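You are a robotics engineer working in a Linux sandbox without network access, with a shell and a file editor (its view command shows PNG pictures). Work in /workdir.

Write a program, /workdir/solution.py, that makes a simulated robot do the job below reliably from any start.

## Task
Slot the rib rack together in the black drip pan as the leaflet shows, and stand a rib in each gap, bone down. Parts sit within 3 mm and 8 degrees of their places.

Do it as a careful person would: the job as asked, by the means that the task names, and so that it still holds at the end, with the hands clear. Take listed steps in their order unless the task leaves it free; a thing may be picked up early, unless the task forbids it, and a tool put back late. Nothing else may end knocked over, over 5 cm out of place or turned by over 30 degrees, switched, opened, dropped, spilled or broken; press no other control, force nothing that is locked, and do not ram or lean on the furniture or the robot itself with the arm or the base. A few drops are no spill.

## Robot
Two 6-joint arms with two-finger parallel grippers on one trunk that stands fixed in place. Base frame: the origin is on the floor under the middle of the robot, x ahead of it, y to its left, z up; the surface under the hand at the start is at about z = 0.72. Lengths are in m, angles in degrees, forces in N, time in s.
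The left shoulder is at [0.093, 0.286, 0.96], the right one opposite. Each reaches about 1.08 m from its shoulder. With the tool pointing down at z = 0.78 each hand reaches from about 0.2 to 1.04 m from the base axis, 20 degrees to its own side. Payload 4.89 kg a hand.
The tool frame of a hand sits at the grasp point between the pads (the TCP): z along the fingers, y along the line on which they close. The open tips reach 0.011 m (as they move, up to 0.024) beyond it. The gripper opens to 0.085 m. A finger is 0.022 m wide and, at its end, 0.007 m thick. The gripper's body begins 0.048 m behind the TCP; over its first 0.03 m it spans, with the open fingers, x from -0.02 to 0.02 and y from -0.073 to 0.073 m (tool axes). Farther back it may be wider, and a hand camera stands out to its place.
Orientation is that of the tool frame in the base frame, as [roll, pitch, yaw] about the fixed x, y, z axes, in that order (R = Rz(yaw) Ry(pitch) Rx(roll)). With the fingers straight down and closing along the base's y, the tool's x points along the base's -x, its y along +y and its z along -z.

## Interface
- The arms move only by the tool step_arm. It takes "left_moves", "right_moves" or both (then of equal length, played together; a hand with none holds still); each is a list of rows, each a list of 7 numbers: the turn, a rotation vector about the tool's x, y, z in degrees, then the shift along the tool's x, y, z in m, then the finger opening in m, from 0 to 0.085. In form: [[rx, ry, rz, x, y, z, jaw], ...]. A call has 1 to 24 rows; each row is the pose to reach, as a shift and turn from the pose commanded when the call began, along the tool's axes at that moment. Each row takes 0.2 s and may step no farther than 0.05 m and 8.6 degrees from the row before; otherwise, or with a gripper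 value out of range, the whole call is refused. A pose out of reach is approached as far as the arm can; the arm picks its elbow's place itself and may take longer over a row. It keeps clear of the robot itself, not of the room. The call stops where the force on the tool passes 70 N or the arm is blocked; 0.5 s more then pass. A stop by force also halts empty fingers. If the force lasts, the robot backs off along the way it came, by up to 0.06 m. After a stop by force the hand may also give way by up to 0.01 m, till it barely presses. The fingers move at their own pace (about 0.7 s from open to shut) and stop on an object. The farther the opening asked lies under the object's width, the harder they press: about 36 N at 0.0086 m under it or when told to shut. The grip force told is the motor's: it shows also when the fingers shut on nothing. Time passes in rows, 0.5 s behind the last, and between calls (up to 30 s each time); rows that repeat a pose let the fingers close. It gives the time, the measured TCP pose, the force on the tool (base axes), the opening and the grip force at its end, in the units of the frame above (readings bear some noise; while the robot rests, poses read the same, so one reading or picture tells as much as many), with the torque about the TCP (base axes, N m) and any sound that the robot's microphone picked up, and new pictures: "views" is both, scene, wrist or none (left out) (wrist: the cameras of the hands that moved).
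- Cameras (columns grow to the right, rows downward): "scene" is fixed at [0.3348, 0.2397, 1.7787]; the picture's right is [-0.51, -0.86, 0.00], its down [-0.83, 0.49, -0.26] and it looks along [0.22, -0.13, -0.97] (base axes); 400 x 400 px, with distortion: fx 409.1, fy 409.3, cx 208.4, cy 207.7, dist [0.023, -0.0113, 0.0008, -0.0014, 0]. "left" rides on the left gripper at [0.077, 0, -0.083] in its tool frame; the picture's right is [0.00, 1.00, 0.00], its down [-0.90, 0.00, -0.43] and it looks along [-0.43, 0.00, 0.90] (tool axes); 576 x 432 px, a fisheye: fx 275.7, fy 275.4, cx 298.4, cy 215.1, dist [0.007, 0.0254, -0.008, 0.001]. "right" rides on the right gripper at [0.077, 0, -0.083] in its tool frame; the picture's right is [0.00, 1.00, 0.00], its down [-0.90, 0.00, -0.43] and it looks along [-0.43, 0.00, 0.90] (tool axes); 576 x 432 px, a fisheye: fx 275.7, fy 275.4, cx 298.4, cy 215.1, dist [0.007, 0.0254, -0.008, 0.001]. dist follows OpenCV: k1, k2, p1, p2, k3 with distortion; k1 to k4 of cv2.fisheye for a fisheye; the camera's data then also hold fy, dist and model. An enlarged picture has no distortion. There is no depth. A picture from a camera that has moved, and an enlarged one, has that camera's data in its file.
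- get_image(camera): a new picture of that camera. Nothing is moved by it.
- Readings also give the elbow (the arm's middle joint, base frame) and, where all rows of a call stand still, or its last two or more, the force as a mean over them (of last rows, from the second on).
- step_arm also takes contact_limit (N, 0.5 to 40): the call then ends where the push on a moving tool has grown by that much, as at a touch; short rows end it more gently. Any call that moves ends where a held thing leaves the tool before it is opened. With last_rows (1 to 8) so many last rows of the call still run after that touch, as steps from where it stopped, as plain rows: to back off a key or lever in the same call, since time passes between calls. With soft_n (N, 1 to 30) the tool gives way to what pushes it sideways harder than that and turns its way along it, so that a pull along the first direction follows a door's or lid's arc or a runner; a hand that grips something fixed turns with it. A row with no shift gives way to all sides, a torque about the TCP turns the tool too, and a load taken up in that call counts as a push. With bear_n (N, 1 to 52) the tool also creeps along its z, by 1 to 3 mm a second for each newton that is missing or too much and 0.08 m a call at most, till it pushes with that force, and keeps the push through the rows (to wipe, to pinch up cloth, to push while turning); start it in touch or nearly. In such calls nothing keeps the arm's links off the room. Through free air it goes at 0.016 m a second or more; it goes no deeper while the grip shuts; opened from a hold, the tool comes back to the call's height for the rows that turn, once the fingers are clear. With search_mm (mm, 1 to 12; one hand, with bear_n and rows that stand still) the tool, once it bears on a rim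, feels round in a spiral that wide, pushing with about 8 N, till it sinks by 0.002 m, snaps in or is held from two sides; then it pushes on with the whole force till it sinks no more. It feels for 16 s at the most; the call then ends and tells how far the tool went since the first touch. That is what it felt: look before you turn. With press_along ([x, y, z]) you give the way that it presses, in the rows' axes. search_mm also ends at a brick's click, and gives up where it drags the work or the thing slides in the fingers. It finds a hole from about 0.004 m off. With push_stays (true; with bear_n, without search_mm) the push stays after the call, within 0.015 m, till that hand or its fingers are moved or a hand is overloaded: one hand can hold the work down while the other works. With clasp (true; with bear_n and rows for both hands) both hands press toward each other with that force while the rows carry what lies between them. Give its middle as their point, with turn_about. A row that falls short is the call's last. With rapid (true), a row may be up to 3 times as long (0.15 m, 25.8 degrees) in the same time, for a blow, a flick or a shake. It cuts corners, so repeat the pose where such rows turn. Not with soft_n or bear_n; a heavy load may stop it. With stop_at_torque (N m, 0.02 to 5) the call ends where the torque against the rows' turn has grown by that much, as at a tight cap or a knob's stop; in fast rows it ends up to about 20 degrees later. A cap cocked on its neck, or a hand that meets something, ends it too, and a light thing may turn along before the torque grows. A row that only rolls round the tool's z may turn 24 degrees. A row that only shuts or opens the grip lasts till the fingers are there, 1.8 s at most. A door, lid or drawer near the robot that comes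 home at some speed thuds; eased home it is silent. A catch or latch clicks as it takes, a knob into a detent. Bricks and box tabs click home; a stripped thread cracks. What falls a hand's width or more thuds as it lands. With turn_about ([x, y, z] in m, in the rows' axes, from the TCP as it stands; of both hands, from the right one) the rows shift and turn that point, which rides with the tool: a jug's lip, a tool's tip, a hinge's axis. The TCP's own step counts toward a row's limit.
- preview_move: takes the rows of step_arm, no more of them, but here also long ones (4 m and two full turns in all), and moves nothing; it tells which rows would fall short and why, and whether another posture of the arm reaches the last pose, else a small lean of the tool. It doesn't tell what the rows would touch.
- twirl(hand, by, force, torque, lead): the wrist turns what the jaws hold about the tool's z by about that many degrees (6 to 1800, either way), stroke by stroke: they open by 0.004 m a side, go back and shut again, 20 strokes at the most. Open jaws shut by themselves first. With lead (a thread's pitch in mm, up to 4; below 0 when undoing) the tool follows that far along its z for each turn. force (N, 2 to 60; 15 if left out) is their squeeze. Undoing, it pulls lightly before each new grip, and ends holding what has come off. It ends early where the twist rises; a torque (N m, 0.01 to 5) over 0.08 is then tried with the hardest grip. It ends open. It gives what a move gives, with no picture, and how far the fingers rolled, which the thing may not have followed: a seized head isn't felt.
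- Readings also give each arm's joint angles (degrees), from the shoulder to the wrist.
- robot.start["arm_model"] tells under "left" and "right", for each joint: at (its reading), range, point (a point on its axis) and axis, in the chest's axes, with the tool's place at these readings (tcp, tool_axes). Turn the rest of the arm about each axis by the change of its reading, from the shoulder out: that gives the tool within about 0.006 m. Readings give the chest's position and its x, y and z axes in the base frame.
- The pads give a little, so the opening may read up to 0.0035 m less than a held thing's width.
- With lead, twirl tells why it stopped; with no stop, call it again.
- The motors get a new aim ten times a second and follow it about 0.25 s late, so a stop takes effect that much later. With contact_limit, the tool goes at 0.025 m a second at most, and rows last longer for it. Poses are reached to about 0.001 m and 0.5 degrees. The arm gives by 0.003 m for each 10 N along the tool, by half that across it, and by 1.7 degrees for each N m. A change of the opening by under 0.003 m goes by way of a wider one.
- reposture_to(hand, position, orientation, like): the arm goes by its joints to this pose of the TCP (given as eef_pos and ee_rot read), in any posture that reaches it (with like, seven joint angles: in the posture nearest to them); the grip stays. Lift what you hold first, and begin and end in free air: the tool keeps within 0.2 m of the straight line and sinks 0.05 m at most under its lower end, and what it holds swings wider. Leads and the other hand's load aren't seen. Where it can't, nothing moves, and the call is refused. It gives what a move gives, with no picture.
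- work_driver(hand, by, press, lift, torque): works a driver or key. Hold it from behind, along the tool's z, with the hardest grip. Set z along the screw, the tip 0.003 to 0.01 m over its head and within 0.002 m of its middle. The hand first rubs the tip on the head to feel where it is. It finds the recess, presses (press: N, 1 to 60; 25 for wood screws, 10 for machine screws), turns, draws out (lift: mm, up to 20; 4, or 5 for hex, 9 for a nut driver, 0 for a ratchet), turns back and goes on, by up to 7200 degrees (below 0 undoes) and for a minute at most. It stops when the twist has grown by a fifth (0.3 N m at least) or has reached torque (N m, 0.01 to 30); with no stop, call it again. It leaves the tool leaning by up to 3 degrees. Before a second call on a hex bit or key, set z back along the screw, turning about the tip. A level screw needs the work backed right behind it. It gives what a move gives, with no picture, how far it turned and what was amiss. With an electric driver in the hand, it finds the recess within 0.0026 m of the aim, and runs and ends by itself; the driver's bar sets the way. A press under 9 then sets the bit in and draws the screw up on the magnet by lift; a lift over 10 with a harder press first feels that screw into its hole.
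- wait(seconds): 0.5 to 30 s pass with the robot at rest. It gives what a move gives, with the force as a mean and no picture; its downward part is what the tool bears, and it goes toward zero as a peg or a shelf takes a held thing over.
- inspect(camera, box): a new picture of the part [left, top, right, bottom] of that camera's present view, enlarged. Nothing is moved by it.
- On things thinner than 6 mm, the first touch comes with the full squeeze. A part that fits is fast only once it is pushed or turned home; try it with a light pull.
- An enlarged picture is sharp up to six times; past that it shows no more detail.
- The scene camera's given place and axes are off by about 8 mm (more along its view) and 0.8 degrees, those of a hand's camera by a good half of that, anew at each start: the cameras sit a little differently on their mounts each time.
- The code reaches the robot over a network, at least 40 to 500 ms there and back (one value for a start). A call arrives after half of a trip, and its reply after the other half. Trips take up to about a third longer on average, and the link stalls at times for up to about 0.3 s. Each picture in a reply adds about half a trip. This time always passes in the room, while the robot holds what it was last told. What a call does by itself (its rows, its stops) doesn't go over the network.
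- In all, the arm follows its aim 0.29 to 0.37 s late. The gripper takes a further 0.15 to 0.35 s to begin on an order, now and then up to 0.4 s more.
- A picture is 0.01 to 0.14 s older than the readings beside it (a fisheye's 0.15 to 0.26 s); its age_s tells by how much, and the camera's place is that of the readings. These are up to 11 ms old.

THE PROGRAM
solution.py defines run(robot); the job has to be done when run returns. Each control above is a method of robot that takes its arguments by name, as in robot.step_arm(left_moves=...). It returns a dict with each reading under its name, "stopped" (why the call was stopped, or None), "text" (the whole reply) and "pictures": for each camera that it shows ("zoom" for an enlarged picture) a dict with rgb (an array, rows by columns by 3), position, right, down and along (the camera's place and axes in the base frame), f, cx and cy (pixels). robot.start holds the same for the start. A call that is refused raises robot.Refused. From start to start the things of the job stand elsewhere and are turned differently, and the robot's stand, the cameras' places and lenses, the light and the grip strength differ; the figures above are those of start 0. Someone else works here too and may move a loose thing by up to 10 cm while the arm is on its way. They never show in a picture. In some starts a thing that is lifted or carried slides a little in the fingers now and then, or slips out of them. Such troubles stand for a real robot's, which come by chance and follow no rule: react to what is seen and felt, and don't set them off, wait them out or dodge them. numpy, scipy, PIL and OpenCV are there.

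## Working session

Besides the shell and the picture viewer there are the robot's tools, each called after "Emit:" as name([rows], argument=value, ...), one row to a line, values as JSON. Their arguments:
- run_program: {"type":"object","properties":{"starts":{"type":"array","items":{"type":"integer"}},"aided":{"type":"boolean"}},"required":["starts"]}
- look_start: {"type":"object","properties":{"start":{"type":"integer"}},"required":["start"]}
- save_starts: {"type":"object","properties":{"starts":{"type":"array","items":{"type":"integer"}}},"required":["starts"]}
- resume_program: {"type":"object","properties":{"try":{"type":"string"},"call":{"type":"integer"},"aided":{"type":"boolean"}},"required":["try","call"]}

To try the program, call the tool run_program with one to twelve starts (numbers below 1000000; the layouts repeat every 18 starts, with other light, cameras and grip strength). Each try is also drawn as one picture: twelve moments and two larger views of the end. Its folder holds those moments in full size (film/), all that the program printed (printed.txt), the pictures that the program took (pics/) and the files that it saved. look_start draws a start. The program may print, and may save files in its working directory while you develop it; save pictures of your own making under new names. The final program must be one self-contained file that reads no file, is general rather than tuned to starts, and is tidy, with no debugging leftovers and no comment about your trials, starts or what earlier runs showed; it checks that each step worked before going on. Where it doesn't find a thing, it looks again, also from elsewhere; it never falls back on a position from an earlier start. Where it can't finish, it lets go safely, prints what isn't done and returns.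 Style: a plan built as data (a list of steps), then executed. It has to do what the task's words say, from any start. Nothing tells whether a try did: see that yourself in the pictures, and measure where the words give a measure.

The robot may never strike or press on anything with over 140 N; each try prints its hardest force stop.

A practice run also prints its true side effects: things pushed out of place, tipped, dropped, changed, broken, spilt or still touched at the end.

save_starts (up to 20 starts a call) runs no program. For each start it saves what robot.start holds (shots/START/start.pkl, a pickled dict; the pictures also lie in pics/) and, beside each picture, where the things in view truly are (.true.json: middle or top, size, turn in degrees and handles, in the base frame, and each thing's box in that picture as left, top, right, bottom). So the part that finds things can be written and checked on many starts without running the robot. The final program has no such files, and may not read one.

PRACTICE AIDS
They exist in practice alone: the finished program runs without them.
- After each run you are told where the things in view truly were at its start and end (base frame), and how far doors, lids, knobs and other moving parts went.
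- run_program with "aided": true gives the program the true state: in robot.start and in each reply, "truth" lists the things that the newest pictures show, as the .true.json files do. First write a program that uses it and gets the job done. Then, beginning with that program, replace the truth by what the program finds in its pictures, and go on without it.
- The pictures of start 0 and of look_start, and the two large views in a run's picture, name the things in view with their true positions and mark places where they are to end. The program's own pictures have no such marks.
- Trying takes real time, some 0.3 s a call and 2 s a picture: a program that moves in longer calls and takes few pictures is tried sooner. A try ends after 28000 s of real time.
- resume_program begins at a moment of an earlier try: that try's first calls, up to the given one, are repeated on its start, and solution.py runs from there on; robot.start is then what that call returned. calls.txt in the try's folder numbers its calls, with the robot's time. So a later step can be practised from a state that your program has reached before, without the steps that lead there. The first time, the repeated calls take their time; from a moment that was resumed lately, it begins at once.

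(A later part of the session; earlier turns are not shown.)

```bash
cd /workdir; cat src/40_calibration.py src/41_fitting.py src/42_pan.py src/43_plates.py
```

```text
# ---------------------------------------------------------------- calibration

def landmarks(view):
    """Rays and descriptors of the marks that a picture shows."""
    grey = cv2.createCLAHE(2.0, (6, 6)).apply(cv2.cvtColor(view.rgb, cv2.COLOR_RGB2GRAY))
    finder = cv2.SIFT_create(1500, 3, 0.02, 10, 1.4, True)
    points, descriptors = finder.detectAndCompute(grey, view.open_area.astype(np.uint8))
    return view.bearings(np.array([point.pt for point in points]).reshape(-1, 2)), descriptors


def ray_misses(a, b, rays_a, rays_b):
    """By what angle the rays of two cameras miss each other."""
    one, other = rays_a @ a[:3, :3].T, rays_b @ b[:3, :3].T
    base = unit(b[:3, 3] - a[:3, 3])
    normal_one, normal_other = np.cross(base, one), np.cross(base, other)
    scale = np.sqrt((normal_one ** 2).sum(1) + (normal_other ** 2).sum(1) + 1e-4)
    return (normal_one * other).sum(1) / scale


def meeting_points(a, b, rays_a, rays_b):
    """Where the rays of two cameras meet, for those that do so at a clear angle."""
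    one, other = rays_a @ a[:3, :3].T, rays_b @ b[:3, :3].T
    normal = np.cross(one, other)
    distance = (np.cross(b[:3, 3] - a[:3, 3], other) * normal).sum(1) / np.maximum((normal ** 2).sum(1), 1e-9)
    meet = (np.abs(ray_misses(a, b, rays_a, rays_b)) < 0.002) & (np.linalg.norm(normal, axis=1) > 0.12) & (distance > 0)
    return (a[:3, 3] + distance[:, None] * one)[meet]


def calibrate(views):
    """Sets each camera's mount so that the rays to the same marks meet. Returns where they meet."""
    hands = list({view.hand.side: view.hand for view in views}.values())
    marks = [landmarks(view) for view in views]
    pairs = []
    for i, j in combinations(range(len(views)), 2):
        if min(len(marks[i][0]), len(marks[j][0])) < 2:
            continue
        matches = cv2.BFMatcher().knnMatch(marks[i][1], marks[j][1], k=2)
        index = np.array([(m.queryIdx, m.trainIdx) for m, n in matches if m.distance < 0.75 * n.distance], int)
        rays = [marks[k][0][index.reshape(-1, 2)[:, n]] for n, k in enumerate((i, j))]
        likely = np.abs(ray_misses(views[i].pose, views[j].pose, *rays)) < 0.05
        pairs.append((views[i], views[j], rays[0][likely], rays[1][likely]))

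    def misses(mounts):
        for hand, mount in zip(hands, mounts.reshape(-1, 6)):
            hand.mount = twist(mount)
        return np.concatenate([ray_misses(a.pose, b.pose, *rays) for a, b, *rays in pairs])

    mounts = np.zeros(6 * len(hands))
    for scale in (0.01, 0.003, 0.001):
        mounts = least_squares(lambda m: np.r_[misses(m), 0.05 * m], mounts, loss="cauchy", f_scale=scale,
                               x_scale=0.005, max_nfev=25).x
    misses(mounts)
    return np.vstack([meeting_points(a.pose, b.pose, *rays) for a, b, *rays in pairs])


def find_leaflet(marks, pan):
    """The leaning sheet behind the pan, from the printed marks that stand over the table there."""
    x, y, z = (marks - (*pan.place[:2], TABLE)).T
    foot = x - z * np.tan(np.radians(LEAFLET_LEAN))
    on = (z > 0.04) & (z < 0.27) & (foot > 0.1) & (foot < 0.45) & (np.abs(y) < 0.4)
    line = np.array([0.0, np.median(foot[on]) if on.any() else 0.0])
    for width in (0.03, 0.015, 0.01):
        on &= np.abs(foot - np.polyval(line, y)) < width
        if on.sum() < 20:
            return None
        line = np.polyfit(y[on], foot[on], 1)
    middle = np.percentile(y[on], (1, 99)).mean()
    place = shift(*(pan.place[:2] + (np.polyval(line, middle), middle)), TABLE)
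    return Thing("leaflet", place @ turn("z", 90 - np.degrees(np.arctan(line[0]))) @ turn("x", LEAFLET_LEAN)
                 @ shift(0, -SIZE["leaflet"][1] / 2, SIZE["leaflet"][2] / 2))
# ---------------------------------------------------------------- finding shapes in pictures

CELL = 0.004


def plan_view(views, feature, height, centre, half):
    """A feature of the pictures laid out on a level plane: its grid, mean value and whether it was seen."""
    xs, ys = (c + np.arange(-h, h + CELL / 2, CELL) for c, h in zip(centre[:2], half))
    grid = np.stack([*np.meshgrid(xs, ys, indexing="ij"), np.full((len(xs), len(ys)), height)], axis=-1)
    total, weight = np.zeros(grid.shape[:2]), np.zeros(grid.shape[:2])
    for view in views:
        steepness = np.maximum(unit(view.eye - grid)[..., 2], 0)
        share = view.sample(view.open_area, grid) * steepness ** 4
        total += share * view.sample(getattr(view, feature), grid)
        weight += share
    return grid, (total / np.maximum(weight, 1e-6)).astype(np.float32), weight > 0.02


def match_rectangle(grid, values, seen, size, yaws, band, margin=0.016):
    """How well a rectangle, high inside its rim and low around it, fits at each cell, and at which yaw."""
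    radius = int(np.hypot(*size[:2]) / 2 / CELL + margin / CELL) + 1
    cells = CELL * lattice(range(-radius, radius + 1), range(-radius, radius + 1), [0])
    signed = ((values - 0.5) * seen).astype(np.float32)
    scores = []
    for yaw in yaws:
        beyond = (np.abs(carry(turn("z", -yaw), cells))[:, :2] - np.array(size[:2]) / 2).max(axis=1)
        inner, outer = (beyond < 0) & (beyond > -band), (beyond > 0.002) & (beyond < margin)
        kernel = (inner / inner.sum() - outer / outer.sum()).reshape(2 * radius + 1, -1)
        scores.append(cv2.filter2D(signed, -1, kernel.astype(np.float32), borderType=cv2.BORDER_CONSTANT))
    return np.max(scores, axis=0), np.asarray(yaws)[np.argmax(scores, axis=0)]


def along_lines(starts, ends, spacing):
    """Points on straight lines, and the direction of the line at each."""
    points, directions = [np.zeros((0, 3))], [np.zeros((0, 3))]
    lengths = np.linalg.norm(np.subtract(ends, starts), axis=-1)
    marks = np.r_[0, np.cumsum(lengths)]
    for start, end, length, passed in zip(starts, ends, lengths, marks):
        places = np.arange((spacing / 2 - passed) % spacing, length, spacing)
        direction = unit(np.subtract(end, start))
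        points.append(start + places[:, None] * direction)
        directions.append(np.tile(direction, (len(places), 1)))
    return np.vstack(points), np.vstack(directions)


def silhouette(view, pose, corners, spacing):
    """The outline of a convex body as this view shows it, running so that its outside is on the left."""
    rays = unit(corners - carry(inverse(pose), view.eye))
    along = unit(rays.mean(axis=0))
    right = unit(np.cross(along, np.eye(3)[np.argmin(np.abs(along))]))
    flat = np.column_stack([rays @ right, rays @ np.cross(along, right)]) / np.maximum(rays @ along, 0.02)[:, None]
    ring = corners[cv2.convexHull(flat.astype(np.float32), returnPoints=False)[:, 0]]
    return along_lines(ring, np.roll(ring, -1, axis=0), spacing)


def hidden(view, points, things):
    """Which points lie behind one of the things, as seen from this view; a part also spoils what is next to it."""
    covered = np.zeros(len(points), bool)
    for thing in things:
        back = inverse(thing.pose)
        eye = carry(back, view.eye)
        ray = carry(back, points) - eye
        ray[np.abs(ray) < 1e-9] = 1e-9
        half = thing.size / 2 + (-0.002 if thing.kind in BEARERS else 0.002)
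        near, far = np.sort([(sign * half - eye) / ray for sign in (-1, 1)], axis=0)
        covered |= (near.max(axis=1) < np.minimum(far.min(axis=1), 1)) & (far.min(axis=1) > 0)
    return covered


def fit_outline(thing, views, lines, response, freedom, reaches, covers=(), blur=0.001):
    """Moves a thing's model onto the edges in the pictures.

    lines(view, pose) gives points and directions in the thing's frame; response(view, pixels, scale)
    rates each step of the pixel rows that cross them; freedom gives how far each of the three shifts
    and turns of the levelled thing may be in doubt (0 holds it fast), and blur by how many pixels its
    whole outline may seem to swell or shrink. Returns the pose, the share of the points in view that
    lie on an edge, and their number.
    """
    pose = start = levelled(thing.pose)
    attitude, free = inverse(start) @ thing.pose, np.flatnonzero(freedom)
    doubt, swell = np.r_[np.asarray(freedom, float)[free], blur], 0.0
    for reach in reaches:
        slopes, offsets, weights = [], [], []
        for view in views:
            points, directions = (carry(attitude, part) for part in lines(view, pose @ attitude))
            world = carry(pose, points)
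            pixels = view.project(world)
            tangent = unit(view.project(carry(pose, points + 1e-4 * directions)) - pixels)
            normal = tangent[:, ::-1] * [1, -1]
            slope = np.stack([((view.project(carry(pose @ twist(1e-4 * np.eye(6)[k]), points)) - pixels)
                               * normal).sum(axis=1) / 1e-4 for k in free] + [np.ones(len(pixels))], axis=1)
            scale = view.focal[0] / np.linalg.norm(world - view.eye, axis=1)
            limit = np.maximum(reach * scale, 2.0)
            steps = np.arange(-np.ceil(limit.max(initial=2)) - 8, np.ceil(limit.max(initial=2)) + 8.1, 0.5)
            rows = pixels[:, None] + steps[:, None] * normal[:, None]
            rating = response(view, rows, scale) * (np.abs(steps) <= limit[:, None])
            rating *= (1 - 0.4 * (steps / limit[:, None]) ** 2) * pixel_values(view.open_area, rows)
            best = np.clip(rating.argmax(axis=1), 1, len(steps) - 2)
            before, peak, after = (rating[np.arange(len(best)), best + k] for k in (-1, 0, 1))
            offset = steps[best] + 0.25 * np.clip((after - before) / np.maximum(2 * peak - before - after, 1e-6), -1, 1)
            shown = (pixel_values(view.open_area, pixels) > 0.5) & ~hidden(view, world, covers)
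            slopes.append(slope[shown] / scale[shown, None])
            offsets.append(offset[shown] / scale[shown])
            weights.append(np.clip(peak, 0, 1)[shown] * np.minimum(scale[shown] / 1500, 1) ** 2)
        slope, offset, weight = np.vstack(slopes), np.concatenate(offsets), np.concatenate(weights)
        if len(offset) < 8:
            return thing.pose, 0.0, 0
        drift, change = np.r_[untwist(inverse(start) @ pose)[free], 0], np.r_[np.zeros(len(free)), swell]
        for width in reach * np.array([1, 0.6, 0.35, 0.25, 0.25]):
            trust = weight / (1 + ((offset - slope @ change) / width) ** 2) ** 2 / 0.002 ** 2
            change = np.linalg.solve(slope.T @ (slope * trust[:, None]) + np.diag(doubt ** -2.0),
                                     slope.T @ (offset * trust) - drift / doubt ** 2)
        pose, swell = pose @ twist(np.eye(6)[free].T @ change[:-1]), change[-1]
    agree = (np.abs(offset - slope @ change) < 0.6 * reach) & (weight > 0.25 * np.percentile(weight, 75)) & (weight > 0)
    return pose @ attitude, agree.mean(), int(agree.sum())


def step_across(values, gap=2):
    """The rise of the values across each step of their rows."""
    padded = np.pad(values, [(0, 0), (gap, gap)] + [(0, 0)] * (values.ndim - 2), mode="edge")
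    return padded[:, 2 * gap:] - padded[:, :-2 * gap]


def rounded_ring(length, width, radius, height):
    """The corners of a level rectangle with round corners."""
    angles = np.radians(np.linspace(0, 90, 5))
    quarter = np.column_stack([length / 2 - radius * (1 - np.cos(angles)), width / 2 - radius * (1 - np.sin(angles)),
                               np.full(5, height)])
    return np.vstack([quarter * [a, b, 1] for a in (1, -1) for b in (1, -1)])


def peaks(score, least, radius):
    """The cells that top their surroundings, the best first."""
    width = 2 * int(radius / CELL) + 1
    cells = np.argwhere((score >= cv2.dilate(score, np.ones((width, width), np.uint8))) & (score > least))
    return sorted(map(tuple, cells), key=lambda cell: -score[cell])


def best_views(views, point, count):
    """The views that show a point from nearest by."""
    shown = [view for view in views if view.sample(view.open_area, point[None])[0] > 0.5]
    return sorted(shown, key=lambda view: np.linalg.norm(view.eye - point))[:count]


LEVEL = (0.05, 0.05, 0, 0, 0, 0.3)
FREE = (0.05, 0.05, 0.03, 0.3, 0.3, 0.3)
# ---------------------------------------------------------------- the pan and the stand

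PAN_BODY = np.vstack([rounded_ring(0.1893, 0.3093, 0.017, height) for height in (0.0105, -0.0063)])


def pan_pieces(pan):
    """The pan's floor and what stands up from it."""
    places = [("long rim", 0.09 * sign, 0) for sign in (1, -1)] + [("short rim", 0, 0.15 * sign) for sign in (1, -1)]
    places += [("clip", x, y) for x, y in product(RAILS, (0.129, -0.129))]
    return [Thing("floor", raised(pan.pose, -0.01)), *(Thing(kind, pan.pose @ shift(x, y)) for kind, x, y in places)]


def refine_pan(pan, views, covers=(), reaches=(0.004, 0.002, 0.0012)):
    def response(view, rows, scale):
        light = pixel_values(view.lightness, rows)
        return step_across(np.minimum(light, 1.0)) / 0.25 * (1 - ramp(np.roll(light, 6, axis=1), 0.4, 0.6))

    return fit_outline(pan, views, lambda view, pose: silhouette(view, pose, PAN_BODY, 0.004), response,
                       LEVEL, reaches, covers, blur=1.5)


def fit_pan(rough, views, covers):
    """The best fit near a rough place, which the shade beside a neighbour may have drawn aside."""
    starts = [Thing("pan", rough.pose @ shift(x, y)) for x, y in lattice((0, -0.012, 0.012), (0, -0.012, 0.012))]
    fits = [refine_pan(start, views, covers, (0.01, 0.005, 0.002, 0.0012)) for start in starts]
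    return max(fits, key=lambda fit: fit[1])


def find_pan(views):
    grid, values, seen = plan_view(views, "darkness", TABLE + 0.018, (0.72, -0.05), (0.32, 0.55))
    score, yaw = match_rectangle(grid, values, seen, SIZE["pan"], np.arange(-45, 46, 3), 0.022)
    best = np.unravel_index(score.argmax(), score.shape)
    return Thing("pan", shift(*grid[best][:2], TABLE + SIZE["pan"][2] / 2) @ turn("z", yaw[best])), score[best]


STAND_BODY = lattice((-0.145, 0.145), (-0.087, 0.087), (-0.0105, 0.0105))


def refine_stand(stand, views, covers=(), reaches=(0.008, 0.004, 0.002)):
    def response(view, rows, scale):
        wood = pixel_values(view.woodiness, rows)
        return -step_across(wood) / 0.4 * (1 - ramp(np.roll(wood, -14, axis=1), 0.75, 0.95))

    return fit_outline(stand, views, lambda view, pose: silhouette(view, pose, STAND_BODY, 0.005), response,
                       LEVEL, reaches, covers)


def find_stand(views, near):
    grid, values, seen = plan_view(views, "woodiness", TABLE + 0.02, near, (0.3, 0.3))
    score, yaw = match_rectangle(grid, values, seen, SIZE["stand"], np.arange(-45, 46, 3), 0.04)
    best = np.unravel_index(score.argmax(), score.shape)
    rough = shift(*grid[best][:2], TABLE + SIZE["stand"][2] / 2) @ turn("z", yaw[best])
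    # The dividers hide one side of the stand, so places to both sides are tried too.
    fits = [refine_stand(Thing("stand", rough @ shift(y=aside)), views) for aside in np.linspace(-0.036, 0.036, 7)]
    pose, share, _ = max(fits, key=lambda fit: fit[1])
    return Thing("stand", pose), share * (score[best] > 0.25)
# ---------------------------------------------------------------- the plates

SLOTS = np.array([-0.11, -0.055, 0.0, 0.055, 0.11])
RAILS = np.array([-0.035, 0.035])


def upper_edge(kind, eye, spacing):
    """Points on a plate's upper edge, weighted by how well they show from the eye.

    Points in the slots and just beyond the ends, where no edge may show, have negative weights.
    """
    half, _, top = np.array(SIZE[kind]) / 2
    cut = CHAMFER[kind]
    corners = np.array([(half - cut, 0, top), (half, 0, top - cut - 1e-4), (half, 0, 0.013 - top)])
    ring = np.vstack([corners[::-1] * [-1, 1, 1], corners])
    points, directions = along_lines(ring[:-1], ring[1:], spacing)
    facing = (unit(eye - points) * np.cross(directions, (0, 1, 0))).sum(axis=1)
    weights = ramp(facing, 0.15, 0.6) * np.where(np.abs(directions[:, 2]) > 0.9, 0.2, 1) * spacing / 0.002
    bearing = (ring[:, 0] - eye[0]) / np.maximum(eye[2] - ring[:, 2], 0.01)
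    outward = lattice((0.001, 0.002, 0.003, 0.005, 0.007, 0.009), [0], [0])
    gaps = [ring[bearing.argmin()] - outward, ring[bearing.argmax()] + outward]
    if kind == "rail":
        weights *= np.abs(points[:, :1] - SLOTS).min(axis=1) > 0.005
        gaps += [lattice(slot + np.array([-0.0015, 0, 0.0015]), [0], [top]) for slot in SLOTS]
    gaps = np.vstack(gaps)
    weights = np.r_[weights, -ramp(unit(eye - gaps)[:, 2], 0.15, 0.6)]
    points = np.vstack([points, gaps])
    return points, weights * np.minimum(0.2 / np.linalg.norm(eye - points, axis=1), 1) ** 2


def edge_scores(kind, poses, views, spacing=0.002):
    """For each of these poses of a plate, the share of its upper edge that shows as a bright line."""
    middle = poses[len(poses) // 2]
    total, shown = np.zeros(len(poses)), 0.0
    for view in views:
        points, weights = upper_edge(kind, carry(inverse(middle), view.eye), spacing)
        world = points @ poses[:, :3, :3].transpose(0, 2, 1) + poses[:, None, :3, 3]
        pixels = view.project(world)
        side = view.project(world + 0.0015 * poses[:, None, :3, 1]) - pixels
        side += 2.5 * unit(side)
        flanks = np.maximum(pixel_values(view.sheen, pixels + side), pixel_values(view.sheen, pixels - side))
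        core = (pixel_values(view.sheen, pixels + 0.25 * side) + pixel_values(view.sheen, pixels - 0.25 * side)) / 2
        line = np.tanh(np.maximum(core - flanks, 0) / 0.25)
        weights = weights * pixel_values(view.open_area, pixels)
        total += (weights * (line - 0.35)).sum(axis=1)
        shown += np.maximum(weights, 0).sum(axis=1).max()
    return 0.35 + total / max(shown, 12)


def search_pose(pose, score, spans):
    """The best pose nearby. Each of the spans is one round: (axis, half width, steps) for every axis tried."""
    best = 0.0
    for span in spans:
        changes = np.zeros((int(np.prod([steps for _, _, steps in span])), 6))
        changes[:, [axis for axis, _, _ in span]] = lattice(*[np.linspace(-half, half, steps) for _, half, steps in span])
        moves = np.tile(np.eye(4), (len(changes), 1, 1))
        moves[:, :3, :3], moves[:, :3, 3] = Rotation.from_rotvec(changes[:, 3:]).as_matrix(), changes[:, :3]
        scores = score(pose @ moves)
        best = scores.max()
        weights = np.maximum(scores - 0.985 * best, 0) + 1e-9
        pose = pose @ twist(weights @ changes / weights.sum())
    return pose, best


def refine_plate(plate, views, reach=0.03):
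    """Fits a plate to its upper edge. Returns its pose and how much of that edge was seen."""
    rounds = (((0, 0.4 * reach, 5), (1, 0.23 * reach, 11), (5, 0.02, 3)), ((1, 0.0015, 7), (5, 0.012, 7)),
              ((0, reach, 121),), ((1, 0.001, 7), (5, 0.005, 5)))
    return search_pose(plate.pose, lambda poses: edge_scores(plate.kind, poses, views), rounds)


def find_plates(views, stand, kinds, known):
    """The plates of these kinds that stand in the grooves; less proof will do where one is known to have stood."""
    plates, places = [], lattice(np.linspace(-0.13, 0.13, 66), np.linspace(-0.006, 0.006, 9))
    for groove in GROOVES:
        found, taken = [], []
        for kind in kinds:
            height = GROOVE_FOOT + (SIZE[kind][2] - SIZE["stand"][2]) / 2
            poses = np.array([stand.pose @ shift(along, groove + aside, height) for along, aside in places])
            scores = edge_scores(kind, poses, views, spacing=0.005)
            for plate in known:
                scores += 0.08 * (plate.kind == kind) * (np.linalg.norm(poses[:, :3, 3] - plate.place, axis=1) < 0.004)
            # A stretch of a rail's edge may pass for a divider, so a rail in its usual place goes first.
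            ranks = scores + 0.2 * (kind == "rail") * (np.abs(places[:, 0]) < 0.012)
            found += [(ranks[k], Thing(kind, poses[k])) for k in np.flatnonzero(scores > 0.45)]
        for _, plate in sorted(found, key=lambda item: -item[0]):
            if all(apart(plate.pose, other.pose)[0] > (plate.size[0] + other.size[0]) / 2 - 0.01 for other in taken):
                taken.append(plate)
        plates += taken
    return plates
```

```bash
cd /workdir; cat src/44_ribs.py src/45_fallen.py src/50_moves.py
```

```text
# ---------------------------------------------------------------- the ribs

def rounded_block(size, radius):
    """Points on a block with round edges and corners."""
    ball = unit(lattice(*[(0, 0.42, 1)] * 3)[1:])
    corner = np.array(size) / 2 - radius + radius * ball
    return np.vstack([corner * signs for signs in lattice(*[(1, -1)] * 3)])


RIB_BODY = rounded_block((0.1205, 0.037, 0.048), 0.0095)
BONE_ENDS = [shift(end, 0, -0.014) for end in (0.066, -0.066)]
# The heights over the table on which a rib may rest: table or tray, the stand, the rails.
FLOORS = np.array([0.001, SIZE["stand"][2], SEAT_FOOT["rib"]])


def refine_rib(rib, views, covers=(), freedom=LEVEL, reaches=(0.008, 0.004, 0.002, 0.0012)):
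    def response(view, rows, scale):
        red = pixel_values(view.redness, rows)
        change = np.linalg.norm(step_across(pixel_values(view.colour, rows)), axis=-1)
        inside, outside = np.roll(red, 5, axis=1), np.roll(red, -5, axis=1)
        return change / 40 * ramp(inside, 0.3, 0.5) * ramp(inside - outside, 0.03, 0.25)

    def lines(view, pose):
        points, directions = silhouette(view, pose, RIB_BODY, 0.003)
        world = carry(pose, points)
        # Meat shows no edge against meat, so another rib spoils the outline from behind as well.
        shown = ~(hidden(view, world, [Thing("bone", pose @ end) for end in BONE_ENDS])
                  | hidden(view, 2 * world - view.eye, [other for other in covers if other.kind == "rib"]))
        return points[shown], directions[shown]

    return fit_outline(rib, views, lines, response, freedom, reaches, covers)


def bone_evidence(pose, views):
    """How much more meat the end faces show over their middle than under it: over 0 if the bone is at -z."""
    total, weights = 0.0, 0.3
    for view, end in product(views, (1, -1)):
        facing = unit(carry(inverse(pose), view.eye) - (0.06 * end, 0, 0))[0] * end
        over, under = (carry(pose, lattice([0.06 * end], (-0.006, 0, 0.006), [z])) for z in (0.013, -0.013))
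        weight = ramp(facing, 0.25, 0.6) * view.sample(view.open_area, np.vstack([over, under])).min()
        total += weight * (view.sample(view.meatiness, over).mean() - view.sample(view.meatiness, under).mean())
        weights += weight
    return total / weights


def come_to_rest(pose):
    """A rib's pose, made level if it is nearly so."""
    level = levelled(pose)
    square = min((level @ turn("x", roll) for roll in (0, 90, 180, 270)), key=lambda other: apart(other, pose)[1])
    return square if apart(square, pose)[1] < 7 else pose


def oddness(rib, others):
    """0 for a rib that stands on something; more if it hovers, cuts into another part, lies on its side or leans."""
    points = np.vstack([np.zeros(3), *map(body_points, others)])
    cut, borne = (-box_distance(points + rise * UP, rib).min() for rise in (0, 0.007))
    hover = np.abs(rib.place[2] - half_height(rib) - TABLE - FLOORS).min() * (borne < 0)
    leans = np.abs(rib.pose[2, 1:3]).max() < 0.999
    return 0.7 * ramp(hover, 0.003, 0.008) + 1.5 * ramp(cut, 0.002, 0.008) + 0.3 * (tilt(rib.pose) > 45) + 0.6 * leans


def fit_rib(guess, views, covers, freedom=FREE):
    """The rib that fits best near a guess, with its bone on the side where it shows, and how well it fits."""
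    near = best_views(views, guess[:3, 3], 6)
    if len(near) < 2:
        return Thing("rib", guess), 0.0
    pose, share, count = refine_rib(Thing("rib", guess), near, covers, freedom, (0.012, 0.007, 0.004, 0.002))
    rib, bone = Thing("rib", come_to_rest(pose)), bone_evidence(pose, near)
    if bone < (-0.15 if tilt(pose) < 45 else 0):
        rib.pose = rib.pose @ turn("x", 180)
    return rib, share * (count > 60)


def rib_guesses(views, centre, half):
    """Poses of upright and lying ribs wherever a patch of meat shows: on the table, in the rack or on top of it."""
    guesses = []
    for foot in (0.002, SEAT_FOOT["rib"], SEAT_FOOT["divider"] + SIZE["divider"][2]):
        grid, values, seen = plan_view(views, "meatiness", TABLE + foot + 0.034, centre, half)
        score, yaw = match_rectangle(grid, values, seen, (0.118, 0.04), np.arange(-90, 90, 6), 0.02, 0.012)
        for cell in peaks(score, 0.3, 0.02)[:8]:
            flat = shift(*grid[cell][:2], TABLE + foot) @ turn("z", yaw[cell])
            guesses += [raised(flat, 0.026), raised(flat, 0.019) @ turn("x", 90)]
    return guesses


def clear_of(rib, others):
    return all(box_distance(rib.place, other) > 0.008 for other in others)


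def looks_meaty(rib, views):
    """Whether meat shows where a rib is thought to be, be it that of another which lies on it."""
    points = carry(levelled(rib.pose), lattice(np.linspace(-0.045, 0.045, 7), (-0.008, 0.008), [0.015]))
    shown = np.array([view.sample(view.open_area, points) for view in views])
    return (shown * [view.sample(view.meatiness, points) for view in views]).sum() >= 0.75 * shown.sum()


def find_ribs(views, centre, half, covers, known):
    """The ribs that lie within `half` of a centre, whichever way up.

    Doubtful fits are shaken and tried again. A known upright rib is favoured where it was.
    """
    known = [rib for rib in known if (np.abs(rib.place - centre)[:2] < half).all()]
    ribs, guesses = [], [rib.pose for rib in known] + rib_guesses(views, centre, half)
    for _ in range(4):
        others = ribs + [rib for rib in known if clear_of(rib, ribs)]

        def around(pose):
            return [*covers, *(rib for rib in others if box_distance(pose[:3, 3], rib) > 0.005)]

        fits = [fit_rib(guess, views, around(guess)) for guess in guesses]
        for rib in known:
            again, share = fit_rib(rib.pose, views, around(rib.pose), LEVEL)
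            if share > 0.6 and tilt(rib.pose) < 5 and apart(again.pose, rib.pose)[0] < 0.005:
                fits.append((again, share + 0.1))
        kept = {}
        for rib, share in sorted(fits, key=lambda fit: 0.15 * oddness(fit[0], around(fit[0].pose)) - fit[1]):
            if share > 0.33 and clear_of(rib, kept):
                kept[rib] = share
        ribs, guesses = [rib for rib in kept if kept[rib] > 0.58], [rib.pose for rib in kept]
        for rib, share in kept.items():
            if share < 0.75 or oddness(rib, around(rib.pose)) > 0.2:
                guesses += [rib.pose @ turn("x", roll) for roll in (30, 60, 90, 120, 150)]
                guesses += [raised(rib.pose, rise) for rise in (0.012, -0.012)]
    return ribs
# ---------------------------------------------------------------- plates that have fallen

def plate_corners(kind):
    half, _, top = np.array(SIZE[kind]) / 2
    cut = CHAMFER[kind]
    one_end = np.array([(half, 0, -top), (half, 0, top - cut - 1e-4), (half - cut, 0, top)])
    return np.vstack([one_end, one_end[::-1] * [-1, 1, 1]])


@cache
def plate_lines(kind, spacing):
    """Points and directions on a plate's long sides, its ends and its slots, and last on its bare face."""
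    ring, (length, _, height) = plate_corners(kind), SIZE[kind]
    slots, mouth = (SLOTS, height / 2) if kind == "rail" else (RAILS, -height / 2)
    walls = [lattice(np.r_[slots - 0.002, slots + 0.002], [0], [mouth - np.sign(mouth) * depth]) for depth in (0.004, 0.012)]
    face = lattice(length * np.linspace(-0.36, 0.36, 8), [0], mouth * np.linspace(-0.7, 0.1, 4))
    sides = [along_lines(ring[[k]], ring[[(k + 1) % 6]], spacing * length / 0.09) for k in (2, 5)]
    ends = [along_lines(ring[k:k + 2], ring[k + 1:k + 3], spacing * height / 0.06) for k in (0, 3)]
    return [*sides, *ends, along_lines(*walls, spacing), (face, np.resize(np.eye(3)[[0, 2, 0]], face.shape))]


def placed(lines, poses):
    """A model's points and directions in the room, for each of its poses."""
    turned = poses[:, :3, :3].transpose(0, 2, 1)
    return lines[0] @ turned + poses[:, None, :3, 3], lines[1] @ turned


def edge_share(points, directions, views, covers=(), normals=None):
    """For each row of points, how much of it lies on edges in the pictures that show its face."""
    total, count = 0.4, 1.0
    for view in views:
        strength, weight = view.edges(points, directions)
        weight = weight * ~hidden(view, points.reshape(-1, 3), covers).reshape(weight.shape)
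        if normals is not None:
            weight = weight * ramp(np.abs((unit(view.eye - points) * normals[:, None]).sum(axis=-1)), 0.1, 0.4)
        total, count = total + (strength * weight).mean(axis=-1), count + weight.mean(axis=-1)
    return total / count


def outline_scores(kind, poses, views, covers=(), spacing=0.009):
    """For each pose of a plate, how well all parts of its outline lie on edges while none crosses its face."""
    *parts, face = (edge_share(*placed(lines, poses), views, covers, poses[:, :3, 1] if number > 1 else None)
                    for number, lines in enumerate(plate_lines(kind, spacing)))
    return np.prod(parts, axis=0) ** (1 / len(parts)) - 0.5 * face


def straight_edges(view, centre, half):
    """The long straight edges of a picture, each as two points on a level plane."""
    cell = 0.0008
    xs, ys = (c + np.arange(-half, half, cell) for c in centre[:2])
    grid = np.stack([*np.meshgrid(xs, ys), np.full((len(ys), len(xs)), TABLE + 0.05)], axis=-1)
    ends = [np.zeros((0, 2, 2))]
    for channel in np.moveaxis(view.sample(view.shade, grid), 2, 0)[::2]:
        found = cv2.createLineSegmentDetector(scale=0.6).detect(np.uint8(np.clip(105 * channel - 337, 0, 255)))[0]
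        ends += [] if found is None else [found.reshape(-1, 2, 2)]
    ends = grid[0, 0] + cell * np.pad(np.vstack(ends), [(0, 0), (0, 0), (0, 1)])
    long = np.linalg.norm(ends[:, 1] - ends[:, 0], axis=1) > 0.035
    return ends[long & (view.sample(view.open_area, ends.mean(axis=1)) > 0.5)]


def level_lines(views, centre, half):
    """The nearly level lines in the room on which edges of several pictures agree, the clearest first."""
    edges = [straight_edges(view, centre, half) for view in views]
    found, sources = [np.zeros((0, 2, 3))], []
    for i, j in combinations(range(len(views)), 2):
        eye, rays, theirs = views[i].eye, edges[i] - views[i].eye, edges[j] - views[j].eye
        normals = unit(np.cross(theirs[:, 0], theirs[:, 1]))
        with np.errstate(all="ignore"):
            depths = (normals @ (views[j].eye - eye))[:, None, None] / np.einsum("nk,mek->nme", normals, rays)
            lines = eye + rays * depths[..., None]
            likely = ((np.abs(lines[..., 2] - TABLE - 0.055) < 0.06).all(axis=-1)
                      & (np.abs(unit(lines[..., 1, :] - lines[..., 0, :])[..., 2]) < 0.35)
                      & (np.linalg.norm(lines.mean(axis=2) - edges[j].mean(axis=1)[:, None], axis=-1) < 0.09))
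        found.append(lines[likely])
        sources += [{(j, n), (i, m)} for n, m in np.argwhere(likely)]
    lines = np.vstack(found)
    spans = lines[:, 1:] - lines[:, :1]
    scores = edge_share(lines[:, :1] + np.linspace(0, 1, 10)[:, None] * spans, unit(spans), views)
    scores -= 0.3 * np.abs(unit(spans)[:, 0, 2])
    kept, used = np.zeros((0, 2, 3)), set()
    for k in np.argsort(-scores)[:(scores > 0.4).sum()]:
        if not used & sources[k]:
            used |= sources[k]
            aside = np.linalg.norm(np.cross(lines[k] - kept[:, :1], unit(kept[:, 1:] - kept[:, :1])), axis=-1)
            if not ((aside.max(axis=1) < 0.003) & (np.linalg.norm((lines[k] - kept).mean(axis=1), axis=1) < 0.03)).any():
                kept = np.vstack([kept, lines[None, k]])
    return kept[:200]


def refine_fallen(plate, views, covers, freedom):
    """Fits a plate to its whole outline. Returns its pose and how well that outline shows."""
    body = np.vstack([plate_corners(plate.kind) + (0, side, 0) for side in (-0.0012, 0.0012)])

    def response(view, rows, scale):
        return np.linalg.norm(step_across(pixel_values(view.shade, rows)), axis=-1) / 0.3

    pose = fit_outline(plate, views, lambda view, pose: silhouette(view, pose, body, 0.003), response, freedom,
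                       (0.004, 0.0025, 0.0015), covers)[0]
    return pose, outline_scores(plate.kind, pose[None], views, covers, 0.004)[0]


def settle_lean(plate, views, covers):
    """The plate with its lean put right: by its outline if only its upper edge was fitted, and flat if nearly so."""
    if tilt(plate.pose) < 15:
        top, rolls = shift(z=plate.size[2] / 2), np.arange(-32, 33, 4)
        poses = np.array([plate.pose @ top @ turn("x", roll) @ inverse(top) for roll in rolls])
        return plate.at(poses[(outline_scores(plate.kind, poses, views, covers, 0.004) + 0.1 * (rolls == 0)).argmax()])
    if abs(tilt(plate.pose) - 90) > 8:
        return plate
    flat = plate.at(plate.pose @ turn("x", np.degrees(np.arctan(plate.pose[2, 2] / plate.pose[2, 1]))))
    return plate.at(refine_fallen(flat, views, covers, np.multiply(FREE, (1, 1, 1, 0, 1, 1)))[0])


def bedded(plate, things):
    """A flat plate, lowered onto what bears it if it seems to hover just over that."""
    points = carry(plate.pose, plate.size * lattice(np.linspace(-0.36, 0.36, 15), [0], (-0.3, 0, 0.3)))
    gap = min(points[:, 2].min() - TABLE, *(box_distance(points, thing).min() for thing in things)) - plate.size[1] / 2
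    return plate.at(raised(plate.pose, -gap)) if abs(tilt(plate.pose) - 90) < 8 and 0 < gap < 0.003 else plate


def plates_along(kind, line, views):
    """The likeliest poses of a plate that has a long side on this line, with rough scores."""
    length, _, height = SIZE[kind]
    way, play = unit(line[1] - line[0]), max(length - np.linalg.norm(line[1] - line[0]), 0) / 2 + 0.006
    axis = (shift(*line.mean(axis=0)) @ turn("z", np.degrees(np.arctan2(way[1], way[0])))
            @ turn("y", -np.degrees(np.arcsin(way[2]))))
    slides = np.array([shift(along) for along in np.arange(-play, play, 0.002)])
    guesses = []
    for side in (1, -1):
        poses = np.array([axis @ turn("x", roll) @ shift(z=-side * height / 2) for roll in range(-112, 113, 4)])
        poses = poses[(poses[:, 2, 3] - np.abs(poses[:, 2, 2]) * height / 2 > TABLE - 0.004) & (poses[:, 2, 2] < 0.96)]
        if len(poses):
            far_side = edge_share(*placed(plate_lines(kind, 0.012)[side > 0], poses), views)
            for pose in poses[np.argsort(-far_side)[:3]]:
                scores = outline_scores(kind, pose @ slides, views, spacing=0.014)
                guesses.append((scores.max(), pose @ slides[scores.argmax()]))
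    if line[:, 2].min() > TABLE + height:
        rounds = (((1, 0.003, 5), (2, 0.006, 5), (5, 0.02, 3)), ((0, play, len(slides)),),
                  ((1, 0.001, 3), (2, 0.003, 5), (4, 0.03, 3), (5, 0.01, 3)))
        pose, score = search_pose(axis @ shift(z=-height / 2),
                                  lambda poses: edge_scores(kind, poses, views, spacing=0.005), rounds)
        guesses.append((score - 0.28, pose))
    return guesses


def same_place(a, b):
    along, across, over = np.abs(carry(inverse(a), b[:3, 3]))
    return along < 0.015 and across < 0.005 and over < 0.008 and a[:3, 2] @ b[:3, 2] > 0.95


def overlaps(plate, others):
    """Whether a good part of a plate lies where other plates are."""
    return sum((box_distance(body_points(plate), other) < 0.003).mean() for other in others) > 0.6


def rate_fallen(plate, views, covers):
    """A plate fitted by its outline, and its score; if it stands, by its upper edge, which is more easily mistaken."""
    stands = tilt(plate.pose) < 15
    pose, score = refine_plate(plate, views) if stands else refine_fallen(plate, views, covers, FREE)
    return plate.at(pose), score - 0.28 * stands


def find_fallen(kind, views, centre, covers):
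    """The plate that shows most clearly near a centre apart from the known things, however it lies, and its score."""
    plates = [thing for thing in covers if thing.kind in CHAMFER]
    guesses = [guess for line in level_lines(views, centre, 0.18)
               if all(box_distance(line, plate).max() > 0.003 for plate in plates)
               for guess in plates_along(kind, line, views)]
    tried = []
    for _, guess in sorted(guesses, key=lambda guess: -guess[0]):
        if len(tried) < 20 and not any(same_place(guess, other) for other in tried):
            tried.append(guess)
    fits = [rate_fallen(Thing(kind, guess), views, covers) for guess in tried]
    return max((fit for fit in fits if not overlaps(fit[0], plates)), key=lambda fit: fit[1], default=(None, 0.0))
# ---------------------------------------------------------------- getting about

CARRY_FOOT = TABLE + 0.115
SHRUB_CORNER = np.array([-0.23, 0.452])


def clearance(tools, opening, things, sink=0.0):
    """The least distance of a hand from the things and the table, in any of these poses."""
    points = np.vstack([carry(tool, hand_points(opening, sink)) for tool in tools])
    least = points[:, 2].min() - TABLE
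    for thing in things:
        low = points[:, 2] < thing.place[2] + half_height(thing) + least
        least = box_distance(points[low], thing).min(initial=least)
    return least


class Mover:
    """Moves the hands about the table, clear of the shrub, the leaflet and each other."""

    def __init__(self, robot):
        self.hands = {side: Hand(robot, side) for side in ("right", "left")}
        self.shrub = self.leaflet = None

    def other(self, hand):
        return self.hands["left" if hand.side == "right" else "right"]

    def room(self, hand, tool):
        """Free space between an arm and the shrub at the table's left end."""
        if self.shrub is None:
            return 1.0
        elbow, joint, side, _ = hand.limb(tool)
        share = np.linspace(0, 1, 15)[:, None]
        points = np.vstack([elbow + share * (joint - elbow) - 0.007 * side, joint + 0.02 * side, tool[:3, 3]])
        radius = np.r_[0.062 - 0.016 * share[:, 0] ** 2, 0.043, 0.075]
        short = self.shrub - points[:, :2]
        return (np.linalg.norm(np.maximum(short, 0), axis=1) + np.minimum(short.max(axis=1), 0) - radius).min()

    def within_reach(self, hand, tool):
        """The nearest pose with the same orientation that the arm can take with room to spare."""
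        home = unit((hand.base - tool[:3, 3]) * [1, 1, 0])
        tall = [self.leaflet] if self.leaflet else []
        for distance, way in product(np.arange(0, 0.4, 0.02), (home, [0, -1, 0], [-1, 0, 0])):
            pose = moved(tool, distance * np.array(way))
            if (hand.limb(pose)[3] < hand.STRETCH - 0.01 and self.room(hand, pose) > 0.02
                    and clearance([pose], 0.085, tall) > 0.03):
                return pose
        return PARKED[hand.side]

    def route(self, hand, goal):
        """Poses that lead to the goal by the shortest of a few ways that keep off the shrub, leaflet and other hand."""
        start, escape = hand.aim, []
        if self.room(hand, start) < -0.004:
            start = self.within_reach(hand, start)
            escape = [start]

        def margins(pose):
            sheet = clearance([pose], hand.jaw, [self.leaflet]) if self.leaflet else 1.0
            own_side = hand.outward * (pose[1, 3] - self.other(hand).aim[1, 3])
            return np.array([self.room(hand, pose), sheet, hand.STRETCH + 0.03 - hand.limb(pose)[3], own_side])

        wanted = np.minimum(np.minimum(margins(start), margins(goal)), 0.025) - 0.002
        asides = [shift(0, -0.1), shift(-0.08, -0.16), shift(-0.12, 0)]
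        ways = [[]] + [[aside @ end] for aside in asides for end in (goal, start)]
        ways += [[one @ start, other @ goal] for one, other in product(asides, asides)]

        def shortfall(vias):
            path = [start, *vias, goal]
            poses = [between(a, b, share) for a, b in zip(path, path[1:]) for share in np.linspace(0.08, 1, 12)]
            return max(max((wanted - margins(pose)).max() for pose in poses), 0)

        best = next((vias for vias in ways if shortfall(vias) == 0), None)
        return [*escape, *(min(ways, key=shortfall) if best is None else best), goal]

    def go(self, hand, goal, settle=0):
        """Goes to a pose in the free air over the table; after a stop, once more from a little higher."""
        for _ in range(2):
            if not hand.move(*self.route(hand, goal), settle=settle):
                return
            if hand.load and not hand.holds(hand.load):
                return
            hand.move(raised(hand.aim, 0.03))
        raise Trouble(f"the {hand.side} hand's way is blocked")

    def travel(self, hand, goal, settle=2):
        self.park(self.other(hand))
        self.go(hand, goal, settle)

    def park(self, hand):
        if not hand.parked:
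            self.go(hand, PARKED[hand.side])

    def nearer_hand(self, point):
        tool = shift(point[0], point[1], TABLE + 0.2) @ downward()
        return min(self.hands.values(),
                   key=lambda hand: apart(self.within_reach(hand, tool), tool)[0] + 0.03 * hand.parked)

    def view_from(self, hand, point, distance, yaw=0, pitch=0, roll=0):
        """A picture of a point, taken from that distance or from as near as the arm can."""
        tool = downward(yaw, pitch, roll)
        tool[:3, 3] = point - tool[:3, :3] @ (distance * unit(np.array([-0.25, 0, 0.97])) + CAMERA)
        tool[2, 3] = max(tool[2, 3], TABLE + (0.25 if hand.load else 0.16))
        if not hand.load:
            hand.jaw = 0.085
        self.travel(hand, self.within_reach(hand, tool))
        return hand.look()
```

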